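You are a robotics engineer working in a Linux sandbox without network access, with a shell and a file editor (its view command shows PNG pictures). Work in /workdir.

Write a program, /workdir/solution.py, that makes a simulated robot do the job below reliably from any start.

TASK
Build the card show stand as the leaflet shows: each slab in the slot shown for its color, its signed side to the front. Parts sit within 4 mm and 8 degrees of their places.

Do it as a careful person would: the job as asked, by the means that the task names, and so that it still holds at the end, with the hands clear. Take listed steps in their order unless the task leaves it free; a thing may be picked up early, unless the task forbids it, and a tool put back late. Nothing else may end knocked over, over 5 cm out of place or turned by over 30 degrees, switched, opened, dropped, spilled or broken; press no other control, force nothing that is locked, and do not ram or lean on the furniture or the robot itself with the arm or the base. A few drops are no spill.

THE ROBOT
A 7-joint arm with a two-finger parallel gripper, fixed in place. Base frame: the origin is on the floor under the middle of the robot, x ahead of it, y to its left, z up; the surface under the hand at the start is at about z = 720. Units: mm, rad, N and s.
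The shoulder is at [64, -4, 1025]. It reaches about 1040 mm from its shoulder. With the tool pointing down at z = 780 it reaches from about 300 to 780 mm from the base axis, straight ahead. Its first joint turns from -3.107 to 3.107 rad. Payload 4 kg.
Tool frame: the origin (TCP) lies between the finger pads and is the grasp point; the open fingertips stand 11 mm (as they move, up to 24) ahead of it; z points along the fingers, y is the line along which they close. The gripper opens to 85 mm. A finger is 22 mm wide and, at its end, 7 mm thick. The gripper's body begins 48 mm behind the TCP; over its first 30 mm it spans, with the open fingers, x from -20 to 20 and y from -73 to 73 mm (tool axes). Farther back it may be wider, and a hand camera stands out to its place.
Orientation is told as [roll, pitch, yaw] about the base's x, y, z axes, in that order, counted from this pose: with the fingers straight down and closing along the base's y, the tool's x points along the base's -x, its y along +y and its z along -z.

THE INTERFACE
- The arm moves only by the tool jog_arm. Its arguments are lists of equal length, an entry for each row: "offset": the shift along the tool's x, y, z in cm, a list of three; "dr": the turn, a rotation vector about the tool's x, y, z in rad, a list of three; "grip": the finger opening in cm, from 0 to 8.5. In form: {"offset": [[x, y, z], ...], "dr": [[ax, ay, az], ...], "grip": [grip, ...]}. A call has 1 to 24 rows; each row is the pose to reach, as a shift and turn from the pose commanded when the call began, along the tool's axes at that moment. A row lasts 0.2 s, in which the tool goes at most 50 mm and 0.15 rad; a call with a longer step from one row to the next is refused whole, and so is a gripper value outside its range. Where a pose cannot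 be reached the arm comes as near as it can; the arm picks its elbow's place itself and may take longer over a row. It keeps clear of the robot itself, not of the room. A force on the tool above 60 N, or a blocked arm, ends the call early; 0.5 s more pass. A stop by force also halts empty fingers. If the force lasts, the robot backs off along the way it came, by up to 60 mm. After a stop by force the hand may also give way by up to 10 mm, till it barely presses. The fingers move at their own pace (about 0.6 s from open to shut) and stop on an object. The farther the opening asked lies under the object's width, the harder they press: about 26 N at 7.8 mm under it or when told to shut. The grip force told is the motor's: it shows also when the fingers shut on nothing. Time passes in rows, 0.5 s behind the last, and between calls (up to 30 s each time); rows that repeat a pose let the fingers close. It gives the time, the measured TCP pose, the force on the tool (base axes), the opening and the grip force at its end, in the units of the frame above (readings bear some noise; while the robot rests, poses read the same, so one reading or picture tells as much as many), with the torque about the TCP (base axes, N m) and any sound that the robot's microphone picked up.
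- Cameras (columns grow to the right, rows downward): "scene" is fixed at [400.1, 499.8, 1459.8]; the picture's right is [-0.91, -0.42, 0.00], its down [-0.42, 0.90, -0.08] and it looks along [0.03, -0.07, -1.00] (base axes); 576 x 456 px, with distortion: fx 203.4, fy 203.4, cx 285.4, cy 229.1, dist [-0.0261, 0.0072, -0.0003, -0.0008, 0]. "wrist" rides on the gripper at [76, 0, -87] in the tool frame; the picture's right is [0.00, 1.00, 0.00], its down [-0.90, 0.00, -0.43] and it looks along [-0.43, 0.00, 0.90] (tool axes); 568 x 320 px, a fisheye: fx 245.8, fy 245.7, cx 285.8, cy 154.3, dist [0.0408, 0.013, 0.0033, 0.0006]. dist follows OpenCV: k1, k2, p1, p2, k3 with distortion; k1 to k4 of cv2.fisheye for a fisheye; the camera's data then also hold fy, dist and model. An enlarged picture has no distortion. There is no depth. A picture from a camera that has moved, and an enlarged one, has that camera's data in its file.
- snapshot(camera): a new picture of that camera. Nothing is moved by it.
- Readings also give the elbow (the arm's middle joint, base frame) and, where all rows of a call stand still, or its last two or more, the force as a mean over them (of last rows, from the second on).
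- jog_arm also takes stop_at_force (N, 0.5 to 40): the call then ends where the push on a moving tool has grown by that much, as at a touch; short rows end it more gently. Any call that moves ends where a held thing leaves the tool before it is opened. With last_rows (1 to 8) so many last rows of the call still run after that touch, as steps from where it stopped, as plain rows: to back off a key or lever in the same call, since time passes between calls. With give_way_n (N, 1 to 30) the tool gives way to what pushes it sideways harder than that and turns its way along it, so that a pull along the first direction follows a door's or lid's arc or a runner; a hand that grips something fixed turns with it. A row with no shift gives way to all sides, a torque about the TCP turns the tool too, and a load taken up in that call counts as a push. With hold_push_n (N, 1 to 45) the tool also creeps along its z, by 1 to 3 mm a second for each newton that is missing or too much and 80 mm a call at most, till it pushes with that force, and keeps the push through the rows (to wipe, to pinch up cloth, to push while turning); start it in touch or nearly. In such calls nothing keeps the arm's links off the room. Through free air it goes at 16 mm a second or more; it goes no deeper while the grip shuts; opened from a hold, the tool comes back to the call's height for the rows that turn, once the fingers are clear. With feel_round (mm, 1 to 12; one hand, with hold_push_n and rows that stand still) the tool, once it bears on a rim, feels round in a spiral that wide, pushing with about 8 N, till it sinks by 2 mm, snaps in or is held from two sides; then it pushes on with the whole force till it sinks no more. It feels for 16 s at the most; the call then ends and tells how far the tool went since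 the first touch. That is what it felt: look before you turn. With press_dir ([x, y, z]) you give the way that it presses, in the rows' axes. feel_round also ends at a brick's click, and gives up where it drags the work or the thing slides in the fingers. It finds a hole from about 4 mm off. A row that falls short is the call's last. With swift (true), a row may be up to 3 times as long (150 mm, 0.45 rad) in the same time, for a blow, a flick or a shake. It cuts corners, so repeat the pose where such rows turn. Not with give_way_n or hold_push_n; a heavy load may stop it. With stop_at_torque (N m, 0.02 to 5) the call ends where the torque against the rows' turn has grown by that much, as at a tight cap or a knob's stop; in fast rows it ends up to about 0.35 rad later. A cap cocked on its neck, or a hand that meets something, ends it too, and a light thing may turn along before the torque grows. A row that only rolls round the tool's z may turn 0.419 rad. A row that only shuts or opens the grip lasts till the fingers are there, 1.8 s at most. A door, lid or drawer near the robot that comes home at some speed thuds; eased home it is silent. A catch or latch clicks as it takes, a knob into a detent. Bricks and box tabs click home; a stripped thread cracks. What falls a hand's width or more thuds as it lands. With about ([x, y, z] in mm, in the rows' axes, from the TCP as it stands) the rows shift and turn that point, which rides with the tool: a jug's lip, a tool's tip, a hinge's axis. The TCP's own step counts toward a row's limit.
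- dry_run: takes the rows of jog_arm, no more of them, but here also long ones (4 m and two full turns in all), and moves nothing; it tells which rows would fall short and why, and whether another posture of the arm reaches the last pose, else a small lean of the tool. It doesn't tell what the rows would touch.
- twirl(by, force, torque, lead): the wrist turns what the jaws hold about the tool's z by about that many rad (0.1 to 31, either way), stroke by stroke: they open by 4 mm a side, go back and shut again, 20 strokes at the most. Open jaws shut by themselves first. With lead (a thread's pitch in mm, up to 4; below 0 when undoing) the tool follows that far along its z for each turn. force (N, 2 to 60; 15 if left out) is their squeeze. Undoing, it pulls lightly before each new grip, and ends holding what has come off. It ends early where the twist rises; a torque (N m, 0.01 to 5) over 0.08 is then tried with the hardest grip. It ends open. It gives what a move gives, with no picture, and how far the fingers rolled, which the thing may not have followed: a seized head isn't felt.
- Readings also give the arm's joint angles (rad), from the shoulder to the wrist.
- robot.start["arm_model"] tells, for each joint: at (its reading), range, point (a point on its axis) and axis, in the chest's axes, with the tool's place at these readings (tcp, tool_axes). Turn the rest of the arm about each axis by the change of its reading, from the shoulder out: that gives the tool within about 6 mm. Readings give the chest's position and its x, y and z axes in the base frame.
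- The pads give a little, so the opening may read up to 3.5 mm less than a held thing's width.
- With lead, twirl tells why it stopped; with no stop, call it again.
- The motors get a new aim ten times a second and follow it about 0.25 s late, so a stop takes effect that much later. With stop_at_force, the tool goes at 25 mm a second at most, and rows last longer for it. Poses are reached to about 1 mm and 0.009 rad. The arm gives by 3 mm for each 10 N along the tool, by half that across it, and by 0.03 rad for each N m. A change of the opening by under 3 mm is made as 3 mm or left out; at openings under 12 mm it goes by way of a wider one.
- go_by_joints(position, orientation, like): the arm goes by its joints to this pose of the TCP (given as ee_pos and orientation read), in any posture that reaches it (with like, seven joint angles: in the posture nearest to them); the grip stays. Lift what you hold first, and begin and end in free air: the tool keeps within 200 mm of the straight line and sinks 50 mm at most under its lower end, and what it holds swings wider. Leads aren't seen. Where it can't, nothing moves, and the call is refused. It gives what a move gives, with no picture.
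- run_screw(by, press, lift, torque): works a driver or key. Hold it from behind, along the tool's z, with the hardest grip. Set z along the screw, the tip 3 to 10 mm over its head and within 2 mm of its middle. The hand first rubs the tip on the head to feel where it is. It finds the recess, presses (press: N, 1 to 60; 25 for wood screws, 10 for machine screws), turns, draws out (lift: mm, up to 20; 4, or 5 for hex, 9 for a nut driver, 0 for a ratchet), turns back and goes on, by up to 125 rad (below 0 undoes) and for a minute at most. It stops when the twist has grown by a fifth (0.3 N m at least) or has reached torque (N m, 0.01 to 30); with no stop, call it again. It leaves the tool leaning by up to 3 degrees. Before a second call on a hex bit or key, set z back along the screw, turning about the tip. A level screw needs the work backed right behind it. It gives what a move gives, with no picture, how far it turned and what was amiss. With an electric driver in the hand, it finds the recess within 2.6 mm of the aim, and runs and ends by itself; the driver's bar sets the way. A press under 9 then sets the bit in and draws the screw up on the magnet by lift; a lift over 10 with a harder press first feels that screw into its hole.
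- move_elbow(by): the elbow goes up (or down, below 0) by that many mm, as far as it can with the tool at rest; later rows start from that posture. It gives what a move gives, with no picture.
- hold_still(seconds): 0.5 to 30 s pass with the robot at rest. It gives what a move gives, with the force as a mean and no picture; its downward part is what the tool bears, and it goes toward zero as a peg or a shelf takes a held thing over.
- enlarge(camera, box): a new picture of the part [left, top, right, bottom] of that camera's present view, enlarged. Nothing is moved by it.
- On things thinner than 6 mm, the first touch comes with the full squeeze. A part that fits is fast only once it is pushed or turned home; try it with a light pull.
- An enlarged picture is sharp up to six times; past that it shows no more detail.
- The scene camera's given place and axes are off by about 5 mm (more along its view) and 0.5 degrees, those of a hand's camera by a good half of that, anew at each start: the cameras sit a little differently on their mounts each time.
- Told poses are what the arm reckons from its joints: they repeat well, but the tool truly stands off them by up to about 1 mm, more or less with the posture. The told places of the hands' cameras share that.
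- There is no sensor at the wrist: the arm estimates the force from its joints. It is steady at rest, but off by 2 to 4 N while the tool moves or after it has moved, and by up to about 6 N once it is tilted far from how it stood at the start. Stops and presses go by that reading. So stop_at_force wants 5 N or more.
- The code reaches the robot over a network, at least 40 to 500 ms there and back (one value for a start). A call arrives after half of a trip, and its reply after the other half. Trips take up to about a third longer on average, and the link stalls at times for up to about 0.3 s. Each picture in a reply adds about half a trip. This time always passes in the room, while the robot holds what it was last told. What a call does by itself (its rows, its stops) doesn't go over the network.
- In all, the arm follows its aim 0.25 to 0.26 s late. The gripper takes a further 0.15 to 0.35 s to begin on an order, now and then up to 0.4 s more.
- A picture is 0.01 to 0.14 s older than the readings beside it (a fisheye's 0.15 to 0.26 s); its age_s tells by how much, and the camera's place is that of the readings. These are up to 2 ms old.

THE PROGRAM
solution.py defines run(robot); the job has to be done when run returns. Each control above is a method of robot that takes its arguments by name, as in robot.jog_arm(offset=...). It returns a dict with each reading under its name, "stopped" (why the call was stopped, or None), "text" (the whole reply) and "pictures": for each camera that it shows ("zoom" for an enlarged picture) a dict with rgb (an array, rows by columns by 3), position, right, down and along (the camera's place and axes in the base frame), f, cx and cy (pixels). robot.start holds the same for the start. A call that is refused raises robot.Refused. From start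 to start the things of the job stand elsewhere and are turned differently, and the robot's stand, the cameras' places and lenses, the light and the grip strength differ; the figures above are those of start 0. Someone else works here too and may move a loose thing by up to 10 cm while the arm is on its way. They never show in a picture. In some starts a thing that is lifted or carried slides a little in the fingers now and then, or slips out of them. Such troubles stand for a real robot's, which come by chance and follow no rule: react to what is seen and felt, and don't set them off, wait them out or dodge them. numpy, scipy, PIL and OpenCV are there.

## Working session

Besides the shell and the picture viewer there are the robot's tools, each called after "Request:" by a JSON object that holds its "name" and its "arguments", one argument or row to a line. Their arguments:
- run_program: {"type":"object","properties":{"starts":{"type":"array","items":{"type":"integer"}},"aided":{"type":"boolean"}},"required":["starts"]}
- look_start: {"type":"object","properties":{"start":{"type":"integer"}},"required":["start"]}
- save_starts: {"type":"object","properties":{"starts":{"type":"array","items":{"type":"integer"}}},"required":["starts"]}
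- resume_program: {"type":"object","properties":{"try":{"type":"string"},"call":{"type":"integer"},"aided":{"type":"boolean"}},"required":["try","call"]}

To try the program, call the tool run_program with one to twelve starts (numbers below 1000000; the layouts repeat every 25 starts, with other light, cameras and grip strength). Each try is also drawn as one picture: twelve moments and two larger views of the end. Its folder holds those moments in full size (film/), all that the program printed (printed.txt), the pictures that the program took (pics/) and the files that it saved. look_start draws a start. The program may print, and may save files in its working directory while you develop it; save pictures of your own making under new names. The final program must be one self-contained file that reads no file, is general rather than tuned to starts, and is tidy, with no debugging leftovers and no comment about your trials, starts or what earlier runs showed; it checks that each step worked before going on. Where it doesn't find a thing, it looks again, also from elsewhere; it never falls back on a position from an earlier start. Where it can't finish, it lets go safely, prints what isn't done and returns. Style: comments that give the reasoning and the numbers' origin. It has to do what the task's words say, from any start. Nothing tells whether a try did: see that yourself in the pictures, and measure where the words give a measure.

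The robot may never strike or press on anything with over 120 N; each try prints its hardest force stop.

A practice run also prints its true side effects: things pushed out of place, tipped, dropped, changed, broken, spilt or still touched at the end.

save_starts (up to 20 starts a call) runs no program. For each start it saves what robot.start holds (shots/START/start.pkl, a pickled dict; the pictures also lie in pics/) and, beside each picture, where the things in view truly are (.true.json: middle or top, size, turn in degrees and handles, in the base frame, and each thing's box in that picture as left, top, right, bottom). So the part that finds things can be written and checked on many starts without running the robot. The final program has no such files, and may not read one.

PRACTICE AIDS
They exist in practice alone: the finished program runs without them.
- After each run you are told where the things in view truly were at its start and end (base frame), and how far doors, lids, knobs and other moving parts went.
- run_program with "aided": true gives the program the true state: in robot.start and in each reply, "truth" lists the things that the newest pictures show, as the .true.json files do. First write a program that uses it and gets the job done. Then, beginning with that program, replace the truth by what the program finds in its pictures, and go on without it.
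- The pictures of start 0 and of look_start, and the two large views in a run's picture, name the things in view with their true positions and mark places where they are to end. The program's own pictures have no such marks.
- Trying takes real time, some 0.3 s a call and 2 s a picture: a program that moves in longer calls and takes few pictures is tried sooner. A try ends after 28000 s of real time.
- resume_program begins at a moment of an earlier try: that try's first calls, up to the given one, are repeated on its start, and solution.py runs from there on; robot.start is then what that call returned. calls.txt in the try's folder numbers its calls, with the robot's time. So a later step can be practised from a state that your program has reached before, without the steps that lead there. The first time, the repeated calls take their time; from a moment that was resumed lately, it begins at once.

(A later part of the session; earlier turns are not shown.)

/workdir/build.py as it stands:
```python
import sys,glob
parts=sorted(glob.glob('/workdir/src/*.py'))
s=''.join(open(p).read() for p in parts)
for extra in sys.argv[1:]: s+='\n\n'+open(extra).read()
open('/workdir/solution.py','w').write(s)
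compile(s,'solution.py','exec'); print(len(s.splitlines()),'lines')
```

```bash
cd /workdir && for s in 321 571 418 405; do echo == $s; head -22 runs/048_start$s/printed.txt | cut -c1-220; done
```

```text
== 321
1 jog_arm [ 475.  -46. 1090.] [-2.46 -0.7  -1.47  1.4  -0.72  1.77 -2.29] [ 267.  183. 1342.] None  []
2 go_by_joints [ 567.  -45. 1103.] [-2.22 -0.39 -1.63  1.7  -0.77  1.   -2.24] [ 151.  139. 1412.] None  [-2.23 -0.35 -1.69  1.7  -0.72  0.96 -2.29]
3 go_by_joints [ 601.   -5. 1156.] [-1.9  -0.01 -1.8   1.99 -0.7   0.16 -2.31] [  50.   13. 1446.] None  [-2.01  0.   -1.91  2.   -0.72  0.15 -2.29]
4 go_by_joints [ 603.  -51. 1146.] [-0.6   0.02 -0.5   1.98  0.    0.16  0.01] [  59.   -7. 1446.] None  [-0.1   0.    0.    2.    0.    0.15  0.  ]
5 go_by_joints [ 378.  -36. 1091.] [-0.56  0.04 -0.45  1.68  0.02  1.43  0.  ] [  68.  -12. 1445.] None  [-0.1  0.1  0.   1.5  0.   1.5  0. ]
   20 #5   untwist [-2.44 -0.74 -1.49  1.51 -0.74  1.67 -2.25] -> [-0.56  0.04 -0.45  1.68  0.02  1.43  0.01] None
6 every row is in reach
7 jog_arm [ 620.  -58. 1090.] [-0.44  0.74 -0.67  0.76  0.24  1.74  1.52] [ 312. -127. 1337.] None  []
8 jog_arm [ 620.  -58. 1084.] [-0.45  0.74 -0.67  0.78  0.24  1.72  1.52] [ 311. -128. 1337.] None  []
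10 every row is in reach
11 jog_arm [ 613.  105. 1085.] [-0.18  0.75 -0.73  0.78  0.28  1.72  1.48] [ 339.  -57. 1335.] None  []
13 every row is in reach
14 jog_arm [ 565.  260. 1084.] [ 0.1   0.76 -0.75  0.78  0.3   1.71  1.45] [ 345.   23. 1333.] None  []
16 every row is in reach
17 jog_arm [ 479.  398. 1085.] [ 0.4   0.79 -0.81  0.73  0.35  1.74  1.41] [ 337.  108. 1323.] None  []
19 every row is in reach
20 jog_arm [ 360.  508. 1085.] [ 0.71  0.84 -0.81  0.63  0.38  1.78  1.4 ] [ 299.  197. 1310.] None  []
22 every row is in reach
23 jog_arm [ 216.  584. 1085.] [ 1.02  0.88 -0.8   0.53  0.41  1.83  1.41] [ 234.  270. 1297.] None  []
25 every row is in reach
26 jog_arm [ 591.  330. 1085.] [ 0.34  0.92 -0.78  0.41  0.47  1.86  2.09] [ 376.  103. 1282.] None  []
27 jog_arm [593. 331. 988.] [ 0.36  1.07 -0.74  0.42  0.47  1.86  2.11] [ 406.  121. 1231.] None  []
== 571
1 jog_arm [ 450.  -61. 1091.] [-2.43 -0.67 -1.43  1.47 -0.67  1.74 -2.23] [ 254.  181. 1352.] None  []
2 go_by_joints [ 550.  -68. 1097.] [-2.21 -0.37 -1.6   1.73 -0.72  0.98 -2.2 ] [ 145.  134. 1415.] None  [-2.22 -0.33 -1.65  1.73 -0.67  0.94 -2.23]
3 go_by_joints [ 599.  -27. 1155.] [-1.85 -0.   -1.72  2.   -0.66  0.15 -2.25] [  50.   10. 1446.] None  [-2.    0.   -1.86  2.   -0.67  0.15 -2.23]
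4 go_by_joints [ 600.  -71. 1146.] [-0.53  0.01 -0.4   1.99  0.04  0.15 -0.04] [  59.   -6. 1446.] None  [-0.13  0.    0.    2.    0.    0.15  0.  ]
5 go_by_joints [ 376.  -50. 1091.] [-0.51  0.03 -0.36  1.68  0.01  1.43  0.01] [  68.  -11. 1445.] None  [-0.13  0.1   0.    1.5   0.    1.5   0.  ]
   20 #5   untwist [-2.42 -0.71 -1.46  1.59 -0.71  1.63 -2.19] -> [-0.51  0.03 -0.36  1.68  0.01  1.43  0.01] None
6 every row is in reach
7 jog_arm [ 620.  -56. 1090.] [-0.42  0.73 -0.59  0.76  0.18  1.73  1.56] [ 310. -118. 1342.] None  []
8 jog_arm [ 620.  -56. 1084.] [-0.42  0.72 -0.59  0.79  0.18  1.71  1.56] [ 309. -120. 1342.] None  []
10 every row is in reach
11 jog_arm [ 614.  106. 1084.] [-0.14  0.73 -0.63  0.79  0.21  1.71  1.52] [ 334.  -47. 1341.] None  []
13 every row is in reach
14 jog_arm [ 564.  261. 1084.] [ 0.13  0.75 -0.69  0.78  0.26  1.71  1.47] [ 342.   29. 1336.] None  []
16 every row is in reach
17 jog_arm [ 477.  398. 1084.] [ 0.42  0.78 -0.71  0.73  0.28  1.73  1.44] [ 329.  114. 1328.] None  []
19 every row is in reach
20 jog_arm [ 357.  508. 1084.] [ 0.73  0.81 -0.73  0.66  0.32  1.76  1.43] [ 291.  196. 1317.] None  []
22 every row is in reach
23 jog_arm [ 213.  584. 1084.] [ 1.04  0.87 -0.73  0.54  0.35  1.82  1.43] [ 227.  270. 1301.] None  []
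25 every row is in reach
26 jog_arm [ 586.  335. 1084.] [ 0.35  0.91 -0.72  0.43  0.41  1.85  2.09] [ 371.  105. 1288.] None  []
27 jog_arm [586. 336. 981.] [ 0.36  1.04 -0.69  0.48  0.42  1.81  2.11] [ 401.  121. 1239.] None  []
== 418
1 jog_arm [ 496.  -51. 1091.] [ 0.69  0.57  1.44  1.38 -0.57  1.66 -2.47] [ 248.  139. 1375.] None  []
2 go_by_joints [ 585.  -50. 1098.] [ 0.85  0.28  1.27  1.69 -0.56  0.9  -2.48] [ 149.   86. 1427.] None  [ 0.85  0.29  1.28  1.69 -0.57  0.91 -2.47]
3 go_by_joints [ 619.  -25. 1152.] [ 0.98  0.    1.09  2.   -0.54  0.15 -2.5 ] [  70.    0. 1446.] None  [ 1.01  0.    1.12  2.   -0.57  0.15 -2.47]
4 go_by_joints [ 602.  -55. 1146.] [ 0.25 -0.01  0.36  2.01  0.01  0.15 -0.  ] [  59.   -6. 1446.] None  [-0.1   0.    0.    2.    0.    0.15  0.  ]
5 go_by_joints [ 378.  -40. 1091.] [-0.26  0.02 -0.14  1.69  0.    1.43  0.02] [  68.   -8. 1445.] None  [-0.1  0.1  0.   1.5  0.   1.5  0. ]
   20 #5   untwist [ 0.69  0.69  1.38  1.66 -0.69  1.38 -2.35] -> [-0.26  0.02 -0.14  1.69  0.    1.43  0.02] None
6 every row is in reach
7 jog_arm [ 620.  -58. 1091.] [-0.35  0.7  -0.36  0.77  0.03  1.73  1.63] [ 310.  -96. 1349.] None  []
8 jog_arm [ 620.  -57. 1085.] [-0.35  0.69 -0.36  0.79  0.02  1.7   1.64] [ 309.  -97. 1350.] None  []
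10 every row is in reach
11 jog_arm [ 614.  105. 1085.] [-0.08  0.7  -0.41  0.79  0.06  1.7   1.59] [ 327.  -27. 1349.] None  []
13 every row is in reach
14 jog_arm [ 566.  260. 1085.] [ 0.19  0.71 -0.47  0.77  0.1   1.7   1.55] [ 330.   47. 1344.] None  []
16 every row is in reach
17 jog_arm [ 480.  398. 1085.] [ 0.48  0.75 -0.51  0.71  0.14  1.73  1.51] [ 315.  127. 1335.] None  []
19 every row is in reach
20 jog_arm [ 361.  509. 1085.] [ 0.77  0.79 -0.54  0.65  0.18  1.75  1.49] [ 277.  201. 1324.] None  []
22 every row is in reach
23 jog_arm [ 217.  584. 1085.] [ 1.07  0.84 -0.56  0.53  0.22  1.81  1.48] [ 215.  271. 1307.] None  []
25 every row is in reach
26 jog_arm [ 580.  300. 1085.] [ 0.34  0.88 -0.52  0.44  0.25  1.91  2.14] [ 366.  101. 1295.] None  []
27 jog_arm [580. 301. 983.] [ 0.28  0.94 -0.58  0.68  0.29  1.7   2.12] [ 387.   87. 1274.] None  []
== 405
1 jog_arm [ 451.   88. 1091.] [-0.59  0.47 -1.28  1.45  0.45  1.55  2.48] [ 208. -111. 1403.] None  []
2 go_by_joints [ 542.  101. 1092.] [-0.72  0.24 -1.16  1.72  0.44  0.86  2.48] [ 124.  -68. 1435.] None  [-0.72  0.23 -1.16  1.72  0.45  0.85  2.48]
3 go_by_joints [ 589.   90. 1149.] [-0.83  0.   -1.03  2.    0.47  0.15  2.46] [  50.   -2. 1446.] None  [-0.84  0.   -1.03  2.    0.45  0.15  2.48]
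4 go_by_joints [ 595.  105. 1145.] [-0.23  0.01 -0.42  1.99  0.03  0.14 -0.02] [  61.   -6. 1446.] None  [0.19 0.   0.   2.   0.   0.15 0.  ]
5 go_by_joints [ 373.   72. 1091.] [-0.18  0.04 -0.42  1.68  0.02  1.43 -0.05] [  72.   -8. 1445.] None  [0.19 0.1  0.   1.5  0.   1.5  0.  ]
   20 #5   untwist [-0.59  0.48 -1.28  1.49  0.46  1.51  2.46] -> [-0.18  0.04 -0.42  1.68  0.02  1.43 -0.05] None
6 every row is in reach
7 jog_arm [ 620.  -58. 1090.] [-0.4   0.72 -0.52  0.76  0.14  1.73  1.58] [ 310. -113. 1344.] None  []
8 jog_arm [ 620.  -57. 1084.] [-0.4   0.72 -0.52  0.79  0.14  1.71  1.58] [ 309. -113. 1344.] None  []
10 every row is in reach
11 jog_arm [ 613.  105. 1084.] [-0.13  0.72 -0.56  0.79  0.16  1.7   1.54] [ 332.  -42. 1343.] None  []
13 every row is in reach
14 jog_arm [ 565.  261. 1084.] [ 0.15  0.74 -0.6   0.77  0.19  1.71  1.5 ] [ 338.   36. 1339.] None  []
16 every row is in reach
17 jog_arm [ 478.  398. 1085.] [ 0.43  0.77 -0.67  0.73  0.25  1.72  1.46] [ 326.  115. 1330.] None  []
19 every row is in reach
20 jog_arm [ 359.  508. 1085.] [ 0.74  0.81 -0.69  0.64  0.29  1.77  1.44] [ 289.  198. 1317.] None  []
22 every row is in reach
23 jog_arm [ 215.  585. 1086.] [ 1.04  0.86 -0.69  0.53  0.32  1.82  1.44] [ 226.  269. 1302.] None  []
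25 every row is in reach
26 jog_arm [ 521.  316. 1084.] [ 0.32  0.83 -0.73  0.61  0.35  1.9   2.06] [ 355.   90. 1311.] None  []
27 jog_arm [520. 315. 981.] [ 0.23  0.85 -0.73  0.96  0.34  1.58  2.03] [ 367.   65. 1305.] None  []
```

```bash
cd /workdir && grep -v "jog_arm\|every row" runs/048_start321/printed.txt | cut -c1-260 | head -30; echo; grep -v "jog_arm\|every row" runs/048_start571/printed.txt | cut -c1-260 | head -30; grep -n "def survey" -A62 src/f_build.py
```

```text
2 go_by_joints [ 567.  -45. 1103.] [-2.22 -0.39 -1.63  1.7  -0.77  1.   -2.24] [ 151.  139. 1412.] None  [-2.23 -0.35 -1.69  1.7  -0.72  0.96 -2.29]
3 go_by_joints [ 601.   -5. 1156.] [-1.9  -0.01 -1.8   1.99 -0.7   0.16 -2.31] [  50.   13. 1446.] None  [-2.01  0.   -1.91  2.   -0.72  0.15 -2.29]
4 go_by_joints [ 603.  -51. 1146.] [-0.6   0.02 -0.5   1.98  0.    0.16  0.01] [  59.   -7. 1446.] None  [-0.1   0.    0.    2.    0.    0.15  0.  ]
5 go_by_joints [ 378.  -36. 1091.] [-0.56  0.04 -0.45  1.68  0.02  1.43  0.  ] [  68.  -12. 1445.] None  [-0.1  0.1  0.   1.5  0.   1.5  0. ]
   20 #5   untwist [-2.44 -0.74 -1.49  1.51 -0.74  1.67 -2.25] -> [-0.56  0.04 -0.45  1.68  0.02  1.43  0.01] None

2 go_by_joints [ 550.  -68. 1097.] [-2.21 -0.37 -1.6   1.73 -0.72  0.98 -2.2 ] [ 145.  134. 1415.] None  [-2.22 -0.33 -1.65  1.73 -0.67  0.94 -2.23]
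3 go_by_joints [ 599.  -27. 1155.] [-1.85 -0.   -1.72  2.   -0.66  0.15 -2.25] [  50.   10. 1446.] None  [-2.    0.   -1.86  2.   -0.67  0.15 -2.23]
4 go_by_joints [ 600.  -71. 1146.] [-0.53  0.01 -0.4   1.99  0.04  0.15 -0.04] [  59.   -6. 1446.] None  [-0.13  0.    0.    2.    0.    0.15  0.  ]
5 go_by_joints [ 376.  -50. 1091.] [-0.51  0.03 -0.36  1.68  0.01  1.43  0.01] [  68.  -11. 1445.] None  [-0.13  0.1   0.    1.5   0.    1.5   0.  ]
   20 #5   untwist [-2.42 -0.71 -1.46  1.59 -0.71  1.63 -2.19] -> [-0.51  0.03 -0.36  1.68  0.01  1.43  0.01] None
49 move_elbow [ 580. -108.  976.] [-0.96  0.87 -0.44  1.42 -0.76  1.32  2.15] [ 238. -265. 1299.] None  []
297:    def survey(self, around):
298-        """Finds the stand and all parts; where one is missing, looks again from elsewhere.
299-
300-        around: where a missing part is most likely to be.
301-        """
302-        views, stand_found = [], False
303-        self.arm.opening = FULL_OPEN
304-        for bearings, side in ((np.arange(0, 76, 15), 1), (np.arange(-22, 100, 15), -1)):
305-            views += self.sweep(bearings, side)
306-            if not stand_found:
307-                stand_found = self.find_stand(views)
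308-                if not stand_found:
309-                    continue
310-                if not self.calibrated:
311-                    self.calibrate()
312-                for view in views:
313-                    view.pose = view.tool @ self.arm.mount
314-                self.check_parts(views)
315-            self.find_standing(views)
316-            for part in self.parts:
317-                if part.pose is None and (around is not None or side < 0):
318-                    self.find_fallen(part, views, self.base.pose[:3, 3] if around is None else around)
319-            if all(part.pose is not None for part in self.parts):
320-                break
321-        if not stand_found:
322-            raise Trouble("the base is not to be seen")
323-        for part in self.parts:
324-            self.look_for_label(part)
325-            self.note_built(part)
326-
327-    # --- looking closely -----------------------------------------------------
328-    def see_loose(self, part):
329-        """Measures a part that is about to be picked up. Returns whether it had shifted."""
330-        shape, before = part.shape, part.pose
331-        view, others, prior = self.arm.look(part.solid().dots()), self.room(part), resting(2.5, 0.05, 0.3)
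332-        if np.sum(~shape.faint[visible(view, shape, before, others)[0]]) < 20:
333-            return False          # the palm hides a lying slab's cap: the last measure has to do
334-        pose, mark = fit([view], shape, before, prior, others, reach=3.0)
335-        if mark < 0.92:
336-            near = [climb(view, shape, before, resting(12, 0.2, 0), others)[0]]
337-            pose, mark = best_fit((pose, mark), *(fit([view], shape, guess, prior, others)
338-                                                  for guess in near + leanings(shape, before)))
339-        if mark < 0.6:
340-            self.forget(part)
341-            raise Trouble(f"the {part.name} is not where it was")
342-        part.pose = pose
343-        return stride(before, pose, 5.0, 0.07) > 1
344-
345-    def see_stand(self, view):
346-        """Measures the stand anew: the arm's reckoning changes a little with its posture."""
347-        members, stand = self.stand()
348-        others, pose = self.hiding(view, *members), self.base.pose
349-        if len(visible(view, stand, pose, others)[0]) < 20:
350-            return
351-        pose, mark = fit([view], stand, pose, resting(1.5, 0.008, 0.4), others)
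352-        if mark < 0.7:
353-            near = climb(view, stand, self.base.pose, resting(15, 0.1, 0), others)[0]
354-            pose, mark = best_fit((pose, mark), fit([view], stand, near, resting(2, 0.02), others))
355-        if mark < 0.55:
356-            raise Trouble("the stand is not where it was")
357-        self.move_stand(pose)
358-
359-    def see_held(self, view, blocked):
```

```bash
cd /workdir && python3 build.py && awk 'length>110' solution.py | wc -l && cp solution.py solution_v11.py && rm -rf src_v11 && cp -r src src_v11 && grep -n -i "truth\|open(\|pickle\|debug\|trial\|practice\|earlier run\|start [0-9]\|imwrite\|\.save" solution.py; grep -n "print(" solution.py; python3 -c "
import importlib.util as u
s=u.spec_from_file_location('s','solution.py'); m=u.module_from_spec(s); s.loader.exec_module(m); print('ok')"; sed -n 1,60p solution.py
```

```text
2549 lines
0
2527:                print(f"Trying again: {trouble}.")
2545:        print(f"The hand may not be clear: {trouble}.")
2547:        print("Not done:", ", ".join(part.name for part in missing))
2549:        print("The stand is built.")
ok
"""Builds the card show stand from its kit, in the order of the leaflet.

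Every part is a small box model. The models are laid over the cameras' pictures
to find the parts, to see how they sit in the fingers and to check them once they
are in place; the same boxes tell whether a grasp or a path is clear.
Units are mm, rad and N. A pose is a 4 x 4 matrix.
"""
import collections
import functools
import itertools
import re

import cv2
import numpy as np
from scipy.ndimage import gaussian_filter1d, map_coordinates
from scipy.spatial.transform import Rotation

# ----------------------------------------------------------------------------
# Poses
# ----------------------------------------------------------------------------
X, Y, Z = np.eye(3)
inv = np.linalg.inv
norm = np.linalg.norm


def frame(at=(0, 0, 0), turn=(0, 0, 0)):
    """The pose with this origin and this rotation vector."""
    pose = np.eye(4)
    pose[:3, :3] = Rotation.from_rotvec(np.array(turn, float)).as_matrix()
    pose[:3, 3] = at
    return pose


def put(pose, points):
    """Points given in a pose's axes, in its parent's axes."""
    return np.asarray(points, float) @ pose[:3, :3].T + pose[:3, 3]


def shifted(pose, by):
    return frame(by) @ pose


def turned(pose, turn, about):
    """The pose after a turn about a point, both given in the parent's axes."""
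    return frame(about, turn) @ frame(-np.asarray(about, float)) @ pose


def turn_of(pose):
    return Rotation.from_matrix(pose[:3, :3]).as_rotvec()


def heading(vector):
    return np.arctan2(vector[1], vector[0])


def wrap(angle):
    return (angle + np.pi) % (2 * np.pi) - np.pi


def dot(a, b):
```

Request:
{"name": "run_program", "arguments": {
  "starts": [700,702,703,706,709,710,712,714,715,718,721,722]
}}

```text
start 700: the program ran to its end; ended at 862 s after 458 calls; force stops 0; side effects: none; picture: runs/049_start700/film.png
truly, at the start (base frame, mm): display base middle [441.0, 252.0, 732.0], turned -41.0 degrees; short post middle [263.0, 536.0, 766.0], turned -52.0 degrees; short post middle [226.0, 583.0, 766.0], turned -52.0 degrees; slotted rail middle [139.0, 478.0, 751.0], turned -52.0 degrees; tall post middle [299.0, 488.0, 799.0], turned -52.0 degrees; tall post middle [189.0, 631.0, 799.0], turned -52.0 degrees; slotted rail middle [193.0, 520.0, 751.0], turned -52.0 degrees; autograph slab middle [635.0, -11.0, 794.0], turned -56.0 degrees; autograph slab middle [631.0, 111.0, 794.0], turned 124.0 degrees; autograph slab middle [581.0, -47.0, 794.0], turned 124.0 degrees; autograph slab middle [689.0, 25.0, 794.0], turned -56.0 degrees; autograph slab middle [523.0, 39.0, 794.0], turned -56.0 degrees; autograph slab middle [577.0, 75.0, 794.0], turned -56.0 degrees; sorting block middle [606.0, 32.0, 734.0], turned -56.0 degrees
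truly, at the end (base frame, mm): display base middle [441.0, 252.0, 732.0], turned -41.0 degrees; short post middle [363.0, 320.0, 770.0], turned 139.0 degrees; short post middle [518.0, 184.0, 770.0], turned -41.0 degrees; slotted rail middle [478.0, 296.0, 870.0], turned 139.0 degrees; tall post middle [401.0, 364.0, 803.0], turned -131.0 degrees; tall post middle [556.0, 228.0, 803.0], turned -131.0 degrees; slotted rail middle [441.0, 252.0, 805.0], turned 139.0 degrees; autograph slab middle [369.0, 238.0, 797.0], turned -41.0 degrees; autograph slab middle [436.0, 180.0, 797.0], turned -41.0 degrees; autograph slab middle [408.0, 282.0, 869.0], turned -41.0 degrees; autograph slab middle [474.0, 224.0, 869.0], turned -41.0 degrees; autograph slab middle [445.0, 325.0, 934.0], turned -41.0 degrees; autograph slab middle [512.0, 267.0, 934.0], turned -41.0 degrees
The stand is built.

start 702: the program ran to its end; ended at 905 s after 461 calls; force stops 0; side effects: none; picture: runs/049_start702/film.png
truly, at the start (base frame, mm): display base middle [431.0, 270.0, 732.0], turned 141.0 degrees; short post middle [318.0, 532.0, 766.0], turned -41.0 degrees; short post middle [273.0, 572.0, 766.0], turned -41.0 degrees; slotted rail middle [208.0, 452.0, 751.0], turned -41.0 degrees; tall post middle [363.0, 492.0, 799.0], turned -41.0 degrees; tall post middle [228.0, 611.0, 799.0], turned -41.0 degrees; slotted rail middle [253.0, 503.0, 751.0], turned -41.0 degrees; autograph slab middle [739.0, 6.0, 794.0], turned -41.0 degrees; autograph slab middle [703.0, 124.0, 794.0], turned 139.0 degrees; autograph slab middle [696.0, -43.0, 794.0], turned 139.0 degrees; autograph slab middle [782.0, 55.0, 794.0], turned -41.0 degrees; autograph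 slab middle [618.0, 26.0, 794.0], turned -41.0 degrees; autograph slab middle [661.0, 75.0, 794.0], turned -41.0 degrees; foam block middle [252.0, 502.0, 730.0], turned -41.0 degrees
truly, at the end (base frame, mm): display base middle [431.0, 270.0, 732.0], turned 141.0 degrees; short post middle [510.0, 205.0, 770.0], turned 51.0 degrees; short post middle [351.0, 335.0, 770.0], turned 141.0 degrees; slotted rail middle [395.0, 225.0, 870.0], turned -39.0 degrees; tall post middle [474.0, 160.0, 803.0], turned 51.0 degrees; tall post middle [315.0, 290.0, 803.0], turned 51.0 degrees; slotted rail middle [431.0, 270.0, 805.0], turned 141.0 degrees; autograph slab middle [501.0, 287.0, 797.0], turned 141.0 degrees; autograph slab middle [434.0, 342.0, 797.0], turned 141.0 degrees; autograph slab middle [465.0, 242.0, 869.0], turned 141.0 degrees; autograph slab middle [397.0, 297.0, 869.0], turned 141.0 degrees; autograph slab middle [429.0, 197.0, 934.0], turned 140.0 degrees; autograph slab middle [361.0, 253.0, 934.0], turned 141.0 degrees
The stand is built.

start 703: the program ran to its end; ended at 867 s after 461 calls; force stops 0; side effects: none; picture: runs/049_start703/film.png
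truly, at the start (base frame, mm): display base middle [411.0, 347.0, 732.0], turned -159.0 degrees; short post middle [274.0, 612.0, 766.0], turned -48.0 degrees; short post middle [234.0, 657.0, 766.0], turned -48.0 degrees; slotted rail middle [155.0, 546.0, 751.0], turned -48.0 degrees; tall post middle [314.0, 568.0, 799.0], turned -48.0 degrees; tall post middle [194.0, 702.0, 799.0], turned -48.0 degrees; slotted rail middle [205.0, 591.0, 751.0], turned -48.0 degrees; autograph slab middle [683.0, 0.0, 794.0], turned -53.0 degrees; autograph slab middle [672.0, 122.0, 794.0], turned 127.0 degrees; autograph slab middle [632.0, -40.0, 794.0], turned 127.0 degrees; autograph slab middle [735.0, 39.0, 794.0], turned -53.0 degrees; autograph slab middle [568.0, 43.0, 794.0], turned -53.0 degrees; autograph slab middle [620.0, 82.0, 794.0], turned -53.0 degrees; sorting block middle [652.0, 41.0, 734.0], turned -53.0 degrees
truly, at the end (base frame, mm): display base middle [411.0, 347.0, 732.0], turned -159.0 degrees; short post middle [506.0, 384.0, 770.0], turned 111.0 degrees; short post middle [314.0, 310.0, 770.0], turned -159.0 degrees; slotted rail middle [431.0, 293.0, 870.0], turned 21.0 degrees; tall post middle [528.0, 330.0, 803.0], turned 111.0 degrees; tall post middle [336.0, 255.0, 803.0], turned 111.0 degrees; slotted rail middle [410.0, 347.0, 805.0], turned 21.0 degrees; autograph slab middle [431.0, 416.0, 797.0], turned -159.0 degrees; autograph slab middle [348.0, 385.0, 797.0], turned -159.0 degrees; autograph slab middle [452.0, 362.0, 869.0], turned -159.0 degrees; autograph slab middle [369.0, 330.0, 869.0], turned -159.0 degrees; autograph slab middle [471.0, 309.0, 934.0], turned -159.0 degrees; autograph slab middle [390.0, 277.0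, 934.0], turned -159.0 degrees
The stand is built.

start 706: the program ran to its end; ended at 980 s after 518 calls; force stops 0; side effects: none; picture: runs/049_start706/film.png
truly, at the start (base frame, mm): display base middle [442.0, 325.0, 732.0], turned 138.0 degrees; short post middle [304.0, 631.0, 766.0], turned -32.0 degrees; short post middle [253.0, 662.0, 766.0], turned -32.0 degrees; slotted rail middle [208.0, 534.0, 751.0], turned -32.0 degrees; tall post middle [355.0, 599.0, 799.0], turned -32.0 degrees; tall post middle [202.0, 694.0, 799.0], turned -32.0 degrees; slotted rail middle [244.0, 591.0, 751.0], turned -32.0 degrees; autograph slab middle [688.0, 76.0, 794.0], turned -68.0 degrees; autograph slab middle [708.0, 197.0, 794.0], turned 112.0 degrees; autograph slab middle [628.0, 51.0, 794.0], turned 112.0 degrees; autograph slab middle [748.0, 101.0, 794.0], turned -68.0 degrees; autograph slab middle [588.0, 147.0, 794.0], turned -68.0 degrees; autograph slab middle [648.0, 172.0, 794.0], turned -68.0 degrees; sorting block middle [668.0, 124.0, 734.0], turned -68.0 degrees
truly, at the end (base frame, mm): display base middle [442.0, 326.0, 732.0], turned 138.0 degrees; short post middle [365.0, 394.0, 770.0], turned 48.0 degrees; short post middle [519.0, 257.0, 770.0], turned 48.0 degrees; slotted rail middle [403.0, 282.0, 870.0], turned -41.0 degrees; tall post middle [480.0, 214.0, 803.0], turned 48.0 degrees; tall post middle [326.0, 350.0, 803.0], turned 48.0 degrees; slotted rail middle [442.0, 326.0, 805.0], turned 138.0 degrees; autograph slab middle [513.0, 339.0, 797.0], turned 138.0 degrees; autograph slab middle [448.0, 398.0, 797.0], turned 138.0 degrees; autograph slab middle [474.0, 296.0, 869.0], turned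 138.0 degrees; autograph slab middle [409.0, 355.0, 869.0], turned 138.0 degrees; autograph slab middle [436.0, 253.0, 934.0], turned 138.0 degrees; autograph slab middle [371.0, 311.0, 934.0], turned 139.0 degrees
The stand is built.

start 709: the program ran to its end; ended at 837 s after 486 calls; force stops 0; side effects: none; picture: runs/049_start709/film.png
truly, at the start (base frame, mm): display base middle [439.0, 334.0, 732.0], turned -61.0 degrees; short post middle [278.0, 600.0, 766.0], turned -49.0 degrees; short post middle [239.0, 646.0, 766.0], turned -49.0 degrees; slotted rail middle [158.0, 537.0, 751.0], turned -49.0 degrees; tall post middle [317.0, 555.0, 799.0], turned -49.0 degrees; tall post middle [200.0, 691.0, 799.0], turned -49.0 degrees; slotted rail middle [209.0, 581.0, 751.0], turned -49.0 degrees; autograph slab middle [666.0, 11.0, 794.0], turned -65.0 degrees; autograph slab middle [682.0, 133.0, 794.0], turned 115.0 degrees; autograph slab middle [607.0, -16.0, 794.0], turned 115.0 degrees; autograph slab middle [725.0, 39.0, 794.0], turned -65.0 degrees; autograph slab middle [564.0, 79.0, 794.0], turned -65.0 degrees; autograph slab middle [623.0, 106.0, 794.0], turned -65.0 degrees; foam block middle [209.0, 580.0, 730.0], turned -49.0 degrees
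truly, at the end (base frame, mm): display base middle [439.0, 334.0, 732.0], turned -61.0 degrees; short post middle [389.0, 424.0, 770.0], turned -151.0 degrees; short post middle [489.0, 244.0, 770.0], turned -61.0 degrees; slotted rail middle [490.0, 362.0, 870.0], turned 119.0 degrees; tall post middle [439.0, 452.0, 803.0], turned -61.0 degrees; tall post middle [539.0, 272.0, 803.0], turned -151.0 degrees; slotted rail middle [439.0, 334.0, 805.0], turned 119.0 degrees; autograph slab middle [367.0, 344.0, 797.0], turned -61.0 degrees; autograph slab middle [410.0, 268.0, 797.0], turned -61.0 degrees; autograph slab middle [418.0, 373.0, 869.0], turned -61.0 degrees; autograph slab middle [461.0, 295.0, 869.0], turned -61.0 degrees; autograph slab middle [467.0, 400.0, 934.0], turned -61.0 degrees; autograph slab middle [511.0, 323.0, 934.0], turned -61.0 degrees
The stand is built.

start 710: the program ran to its end; ended at 814 s after 485 calls; force stops 0; side effects: none; picture: runs/049_start710/film.png
truly, at the start (base frame, mm): display base middle [437.0, 305.0, 732.0], turned -42.0 degrees; short post middle [273.0, 591.0, 766.0], turned -48.0 degrees; short post middle [233.0, 636.0, 766.0], turned -48.0 degrees; slotted rail middle [154.0, 524.0, 751.0], turned -48.0 degrees; tall post middle [313.0, 546.0, 799.0], turned -48.0 degrees; tall post middle [193.0, 680.0, 799.0], turned -48.0 degrees; slotted rail middle [204.0, 570.0, 751.0], turned -48.0 degrees; autograph slab middle [685.0, 60.0, 794.0], turned -39.0 degrees; autograph slab middle [646.0, 177.0, 794.0], turned 141.0 degrees; autograph slab middle [644.0, 10.0, 794.0], turned 141.0 degrees; autograph slab middle [726.0, 111.0, 794.0], turned -39.0 degrees; autograph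 slab middle [563.0, 76.0, 794.0], turned -39.0 degrees; autograph slab middle [605.0, 127.0, 794.0], turned -39.0 degrees; foam block middle [204.0, 569.0, 730.0], turned -48.0 degrees; card show stand leaflet middle [700.0, 510.0, 853.0], turned -51.0 degrees
truly, at the end (base frame, mm): display base middle [437.0, 305.0, 732.0], turned -42.0 degrees; short post middle [361.0, 374.0, 770.0], turned 48.0 degrees; short post middle [514.0, 236.0, 770.0], turned 48.0 degrees; slotted rail middle [476.0, 348.0, 870.0], turned 138.0 degrees; tall post middle [399.0, 417.0, 803.0], turned -42.0 degrees; tall post middle [553.0, 279.0, 803.0], turned -132.0 degrees; slotted rail middle [437.0, 305.0, 805.0], turned 138.0 degrees; autograph slab middle [366.0, 292.0, 797.0], turned -42.0 degrees; autograph slab middle [431.0, 234.0, 797.0], turned -42.0 degrees; autograph slab middle [405.0, 334.0, 869.0], turned -42.0 degrees; autograph slab middle [470.0, 276.0, 869.0], turned -42.0 degrees; autograph slab middle [443.0, 378.0, 934.0], turned -42.0 degrees; autograph slab middle [509.0, 319.0, 934.0], turned -42.0 degrees
The stand is built.

start 712: the program ran to its end; ended at 933 s after 512 calls; force stops 0; side effects: none; picture: runs/049_start712/film.png
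truly, at the start (base frame, mm): display base middle [522.0, 264.0, 732.0], turned -20.0 degrees; short post middle [349.0, 524.0, 766.0], turned -38.0 degrees; short post middle [302.0, 561.0, 766.0], turned -38.0 degrees; slotted rail middle [243.0, 438.0, 751.0], turned -38.0 degrees; tall post middle [396.0, 486.0, 799.0], turned -38.0 degrees; tall post middle [255.0, 598.0, 799.0], turned -38.0 degrees; slotted rail middle [285.0, 491.0, 751.0], turned -38.0 degrees; autograph slab middle [732.0, -47.0, 794.0], turned -41.0 degrees; autograph slab middle [696.0, 70.0, 794.0], turned 139.0 degrees; autograph slab middle [689.0, -96.0, 794.0], turned 139.0 degrees; autograph slab middle [774.0, 2.0, 794.0], turned -41.0 degrees; autograph slab middle [610.0, -28.0, 794.0], turned -41.0 degrees; autograph slab middle [653.0, 21.0, 794.0], turned -41.0 degrees; sorting block middle [692.0, -13.0, 734.0], turned -41.0 degrees
truly, at the end (base frame, mm): display base middle [522.0, 264.0, 732.0], turned -20.0 degrees; short post middle [425.0, 298.0, 770.0], turned -110.0 degrees; short post middle [619.0, 228.0, 770.0], turned 160.0 degrees; slotted rail middle [541.0, 318.0, 870.0], turned 160.0 degrees; tall post middle [445.0, 353.0, 803.0], turned -110.0 degrees; tall post middle [638.0, 284.0, 803.0], turned -110.0 degrees; slotted rail middle [522.0, 264.0, 805.0], turned 160.0 degrees; autograph slab middle [461.0, 224.0, 797.0], turned -20.0 degrees; autograph slab middle [543.0, 195.0, 797.0], turned -20.0 degrees; autograph slab middle [480.0, 279.0, 869.0], turned -20.0 degrees; autograph slab middle [563.0, 249.0, 869.0], turned -20.0 degrees; autograph slab middle [499.0, 333.0, 934.0], turned -20.0 degrees; autograph slab middle [583.0, 303.0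, 934.0], turned -20.0 degrees
Trying again: the middle rail is not where it was.
The stand is built.

start 714: the program ran to its end; ended at 775 s after 458 calls; force stops 0; side effects: none; picture: runs/049_start714/film.png
truly, at the start (base frame, mm): display base middle [468.0, 366.0, 732.0], turned 61.0 degrees; short post middle [343.0, 595.0, 766.0], turned -38.0 degrees; short post middle [296.0, 633.0, 766.0], turned -38.0 degrees; slotted rail middle [237.0, 510.0, 751.0], turned -38.0 degrees; tall post middle [390.0, 558.0, 799.0], turned -38.0 degrees; tall post middle [249.0, 670.0, 799.0], turned -38.0 degrees; slotted rail middle [280.0, 563.0, 751.0], turned -38.0 degrees; autograph slab middle [751.0, 65.0, 794.0], turned -29.0 degrees; autograph slab middle [691.0, 172.0, 794.0], turned 151.0 degrees; autograph slab middle [720.0, 8.0, 794.0], turned 151.0 degrees; autograph slab middle [782.0, 122.0, 794.0], turned -29.0 degrees; autograph slab middle [629.0, 58.0, 794.0], turned -29.0 degrees; autograph slab middle [660.0, 115.0, 794.0], turned -29.0 degrees; foam block middle [279.0, 562.0, 730.0], turned -38.0 degrees
truly, at the end (base frame, mm): display base middle [468.0, 366.0, 732.0], turned 61.0 degrees; short post middle [418.0, 276.0, 770.0], turned -29.0 degrees; slotted rail middle [418.0, 394.0, 870.0], turned 61.0 degrees; tall post middle [368.0, 304.0, 803.0], turned -29.0 degrees; tall post middle [467.0, 484.0, 803.0], turned -29.0 degrees; slotted rail middle [468.0, 367.0, 805.0], turned -119.0 degrees; autograph slab middle [497.0, 300.0, 797.0], turned 61.0 degrees; autograph slab middle [540.0, 378.0, 797.0], turned 61.0 degrees; autograph slab middle [447.0, 329.0, 869.0], turned 61.0 degrees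; autograph slab middle [489.0, 406.0, 869.0], turned 61.0 degrees; autograph slab middle [397.0, 356.0, 934.0], turned 61.0 degrees; autograph slab middle [439.0, 433.0, 934.0], turned 61.0 degrees
The stand is built.

start 715: the program ran to its end; ended at 4486 s after 1870 calls; force stops 0; side effects: riser post21 on the floor; picture: runs/049_start715/film.png
truly, at the start (base frame, mm): display base middle [381.0, 425.0, 732.0], turned -69.0 degrees; short post middle [201.0, 685.0, 766.0], turned -45.0 degrees; short post middle [159.0, 728.0, 766.0], turned -45.0 degrees; slotted rail middle [85.0, 613.0, 751.0], turned -45.0 degrees; tall post middle [243.0, 642.0, 799.0], turned -45.0 degrees; tall post middle [117.0, 771.0, 799.0], turned -45.0 degrees; slotted rail middle [133.0, 661.0, 751.0], turned -45.0 degrees; autograph slab middle [594.0, 118.0, 794.0], turned -47.0 degrees; autograph slab middle [569.0, 238.0, 794.0], turned 133.0 degrees; autograph slab middle [547.0, 73.0, 794.0], turned 133.0 degrees; autograph slab middle [641.0, 163.0, 794.0], turned -47.0 degrees; autograph slab middle [475.0, 149.0, 794.0], turned -47.0 degrees; autograph slab middle [522.0, 193.0, 794.0], turned -47.0 degrees; sorting block middle [558.0, 156.0, 734.0], turned -47.0 degrees
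truly, at the end (base frame, mm): display base middle [381.0, 425.0, 732.0], turned -69.0 degrees; short post middle [344.0, 521.0, 770.0], turned -159.0 degrees; short post middle [418.0, 328.0, 770.0], turned -159.0 degrees; slotted rail middle [85.0, 613.0, 751.0], turned -45.0 degrees; tall post middle [398.0, 542.0, 803.0], turned -159.0 degrees; slotted rail middle [381.0, 425.0, 805.0], turned 111.0 degrees; autograph slab middle [312.0, 445.0, 797.0], turned -69.0 degrees; autograph slab middle [343.0, 363.0, 797.0], turned -69.0 degrees; autograph slab middle [366.0, 466.0, 869.0], turned -69.0 degrees; autograph slab middle [396.0, 384.0, 869.0], turned -69.0 degrees; autograph slab middle [475.0, 149.0, 794.0], turned -47.0 degrees; autograph slab middle [522.0, 193.0, 794.0], turned -47.0 degrees; sorting block middle [558.0, 156.0, 734.0], turned -47.0 degrees
Trying again: the part slipped out of the fingers.
Trying again: the part slipped out of the fingers.
Trying again: the part slipped out of the fingers.
Trying again: the fingers missed the green slab.
Trying again: the green slab is not where it was.
Trying again: the green slab is not where it was.
Trying again: the part slipped out of the fingers.
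Trying again: the part slipped out of the fingers.
Trying again: the right tall post was not found.
Trying again: the right tall post was not found.
Not done: right tall post, top rail, orange slab, purple slab

start 718: the program ran to its end; ended at 746 s after 459 calls; force stops 0; side effects: none; picture: runs/049_start718/film.png
truly, at the start (base frame, mm): display base middle [517.0, 328.0, 732.0], turned -96.0 degrees; short post middle [330.0, 610.0, 766.0], turned -45.0 degrees; short post middle [287.0, 652.0, 766.0], turned -45.0 degrees; slotted rail middle [215.0, 537.0, 751.0], turned -45.0 degrees; tall post middle [372.0, 567.0, 799.0], turned -45.0 degrees; tall post middle [245.0, 694.0, 799.0], turned -45.0 degrees; slotted rail middle [263.0, 585.0, 751.0], turned -45.0 degrees; autograph slab middle [782.0, 13.0, 794.0], turned -49.0 degrees; autograph slab middle [763.0, 134.0, 794.0], turned 131.0 degrees; autograph slab middle [733.0, -30.0, 794.0], turned 131.0 degrees; autograph slab middle [831.0, 55.0, 794.0], turned -49.0 degrees; autograph slab middle [665.0, 49.0, 794.0], turned -49.0 degrees; autograph slab middle [714.0, 91.0, 794.0], turned -49.0 degrees; sorting block middle [748.0, 52.0, 734.0], turned -49.0 degrees
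truly, at the end (base frame, mm): display base middle [517.0, 328.0, 732.0], turned -96.0 degrees; short post middle [528.0, 430.0, 770.0], turned 174.0 degrees; short post middle [507.0, 225.0, 770.0], turned -96.0 degrees; slotted rail middle [575.0, 322.0, 870.0], turned 84.0 degrees; tall post middle [585.0, 425.0, 803.0], turned 174.0 degrees; tall post middle [564.0, 219.0, 803.0], turned 174.0 degrees; slotted rail middle [518.0, 328.0, 805.0], turned -96.0 degrees; autograph slab middle [464.0, 378.0, 797.0], turned -96.0 degrees; autograph slab middle [456.0, 290.0, 797.0], turned -96.0 degrees; autograph slab middle [522.0, 371.0, 869.0], turned -96.0 degrees; autograph slab middle [513.0, 283.0, 869.0], turned -96.0 degrees; autograph slab middle [579.0, 365.0, 934.0], turned -96.0 degrees; autograph slab middle [570.0, 278.0, 934.0], turned -96.0 degrees
The stand is built.

start 721: the program ran to its end; ended at 751 s after 455 calls; force stops 0; side effects: none; picture: runs/049_start721/film.png
truly, at the start (base frame, mm): display base middle [525.0, 357.0, 732.0], turned 161.0 degrees; short post middle [349.0, 612.0, 766.0], turned -45.0 degrees; short post middle [307.0, 655.0, 766.0], turned -45.0 degrees; slotted rail middle [234.0, 540.0, 751.0], turned -45.0 degrees; tall post middle [391.0, 570.0, 799.0], turned -45.0 degrees; tall post middle [264.0, 697.0, 799.0], turned -45.0 degrees; slotted rail middle [282.0, 588.0, 751.0], turned -45.0 degrees; autograph slab middle [763.0, 15.0, 794.0], turned -61.0 degrees; autograph slab middle [769.0, 137.0, 794.0], turned 119.0 degrees; autograph slab middle [707.0, -17.0, 794.0], turned 119.0 degrees; autograph slab middle [820.0, 46.0, 794.0], turned -61.0 degrees; autograph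 slab middle [656.0, 73.0, 794.0], turned -61.0 degrees; autograph slab middle [712.0, 105.0, 794.0], turned -61.0 degrees
truly, at the end (base frame, mm): display base middle [525.0, 357.0, 732.0], turned 161.0 degrees; short post middle [622.0, 324.0, 770.0], turned 71.0 degrees; short post middle [428.0, 391.0, 770.0], turned 161.0 degrees; slotted rail middle [506.0, 303.0, 870.0], turned -19.0 degrees; tall post middle [603.0, 269.0, 803.0], turned 71.0 degrees; tall post middle [409.0, 336.0, 803.0], turned 71.0 degrees; slotted rail middle [525.0, 357.0, 805.0], turned -19.0 degrees; autograph slab middle [585.0, 397.0, 797.0], turned 161.0 degrees; autograph slab middle [503.0, 426.0, 797.0], turned 161.0 degrees; autograph slab middle [567.0, 342.0, 869.0], turned 161.0 degrees; autograph slab middle [484.0, 371.0, 869.0], turned 161.0 degrees; autograph slab middle [548.0, 289.0, 934.0], turned 161.0 degrees; autograph slab middle [464.0, 317.0, 934.0], turned 161.0 degrees
The stand is built.

start 722: the program ran to its end; ended at 828 s after 484 calls; force stops 0; side effects: none; picture: runs/049_start722/film.png
truly, at the start (base frame, mm): display base middle [452.0, 288.0, 732.0], turned -17.0 degrees; short post middle [262.0, 523.0, 766.0], turned -37.0 degrees; short post middle [214.0, 559.0, 766.0], turned -37.0 degrees; slotted rail middle [158.0, 435.0, 751.0], turned -37.0 degrees; tall post middle [310.0, 487.0, 799.0], turned -37.0 degrees; tall post middle [166.0, 595.0, 799.0], turned -37.0 degrees; slotted rail middle [199.0, 489.0, 751.0], turned -37.0 degrees; autograph slab middle [628.0, -27.0, 794.0], turned -49.0 degrees; autograph slab middle [609.0, 94.0, 794.0], turned 131.0 degrees; autograph slab middle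 [579.0, -70.0, 794.0], turned 131.0 degrees; autograph slab middle [677.0, 16.0, 794.0], turned -49.0 degrees; autograph slab middle [511.0, 8.0, 794.0], turned -49.0 degrees; autograph slab middle [560.0, 51.0, 794.0], turned -49.0 degrees; sorting block middle [594.0, 12.0, 734.0], turned -49.0 degrees
truly, at the end (base frame, mm): display base middle [452.0, 288.0, 732.0], turned -17.0 degrees; short post middle [354.0, 317.0, 770.0], turned 163.0 degrees; short post middle [551.0, 258.0, 770.0], turned -107.0 degrees; slotted rail middle [468.0, 343.0, 870.0], turned 163.0 degrees; tall post middle [370.0, 372.0, 803.0], turned -17.0 degrees; tall post middle [567.0, 313.0, 803.0], turned -107.0 degrees; slotted rail middle [452.0, 288.0, 805.0], turned -17.0 degrees; autograph slab middle [394.0, 245.0, 797.0], turned -17.0 degrees; autograph slab middle [478.0, 220.0, 797.0], turned -17.0 degrees; autograph slab middle [410.0, 301.0, 869.0], turned -17.0 degrees; autograph slab middle [494.0, 275.0, 869.0], turned -17.0 degrees; autograph slab middle [426.0, 356.0, 934.0], turned -17.0 degrees; autograph slab middle [510.0, 330.0, 934.0], turned -17.0 degrees
The stand is built.
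```

```bash
cd /workdir && cmp solution.py solution_v11.py && echo same && ls runs/049_start715 runs/049_start715/film && ls runs/049_start714/pics | tail -4
```

```text
same
runs/049_start715:
calls.txt
film
film.png
pics
printed.txt
solution.py

runs/049_start715/film:
00_0s.png
01_81s.png
02_176s.png
03_297s.png
04_568s.png
05_1120s.png
06_1430s.png
07_1984s.png
08_2444s.png
09_3016s.png
10_4135s.png
11_4486s.png
500_zoom.json
500_zoom.png
505_zoom.json
505_zoom.png
```

View /workdir/runs/049_start715/film.png

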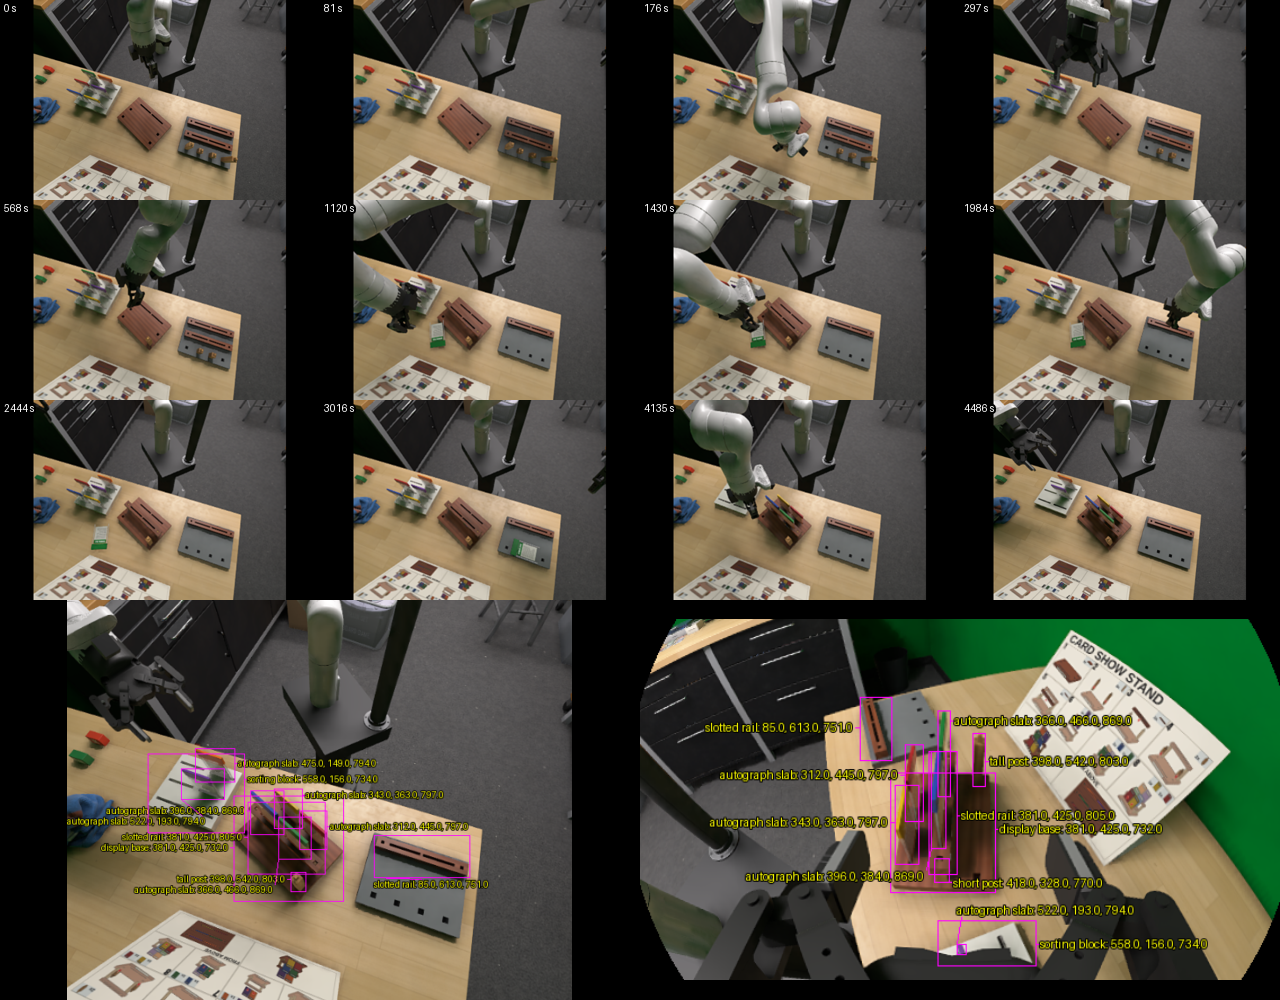

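View /workdir/runs/049_start714/film.png

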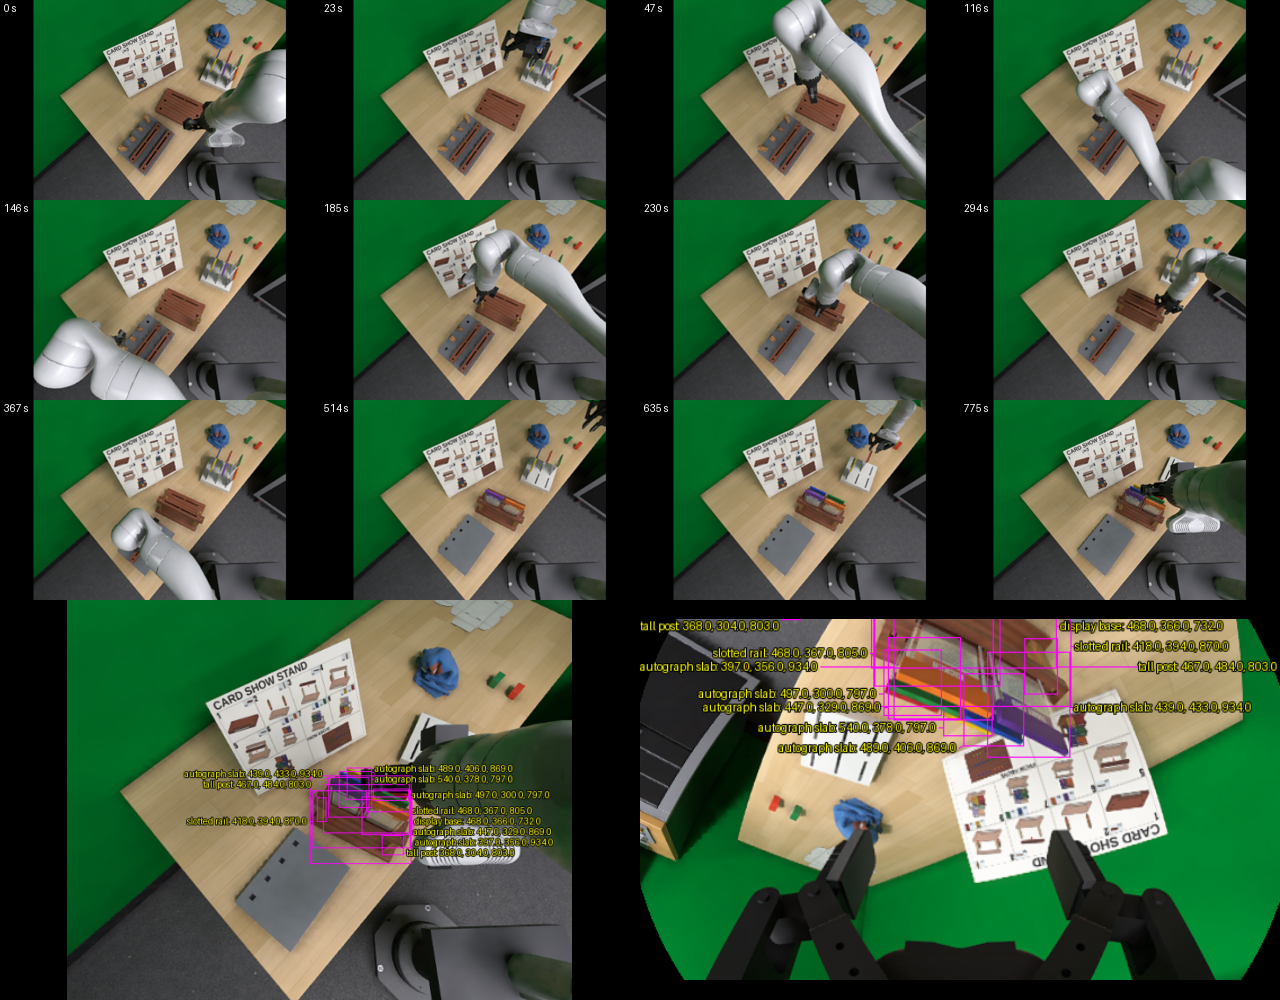

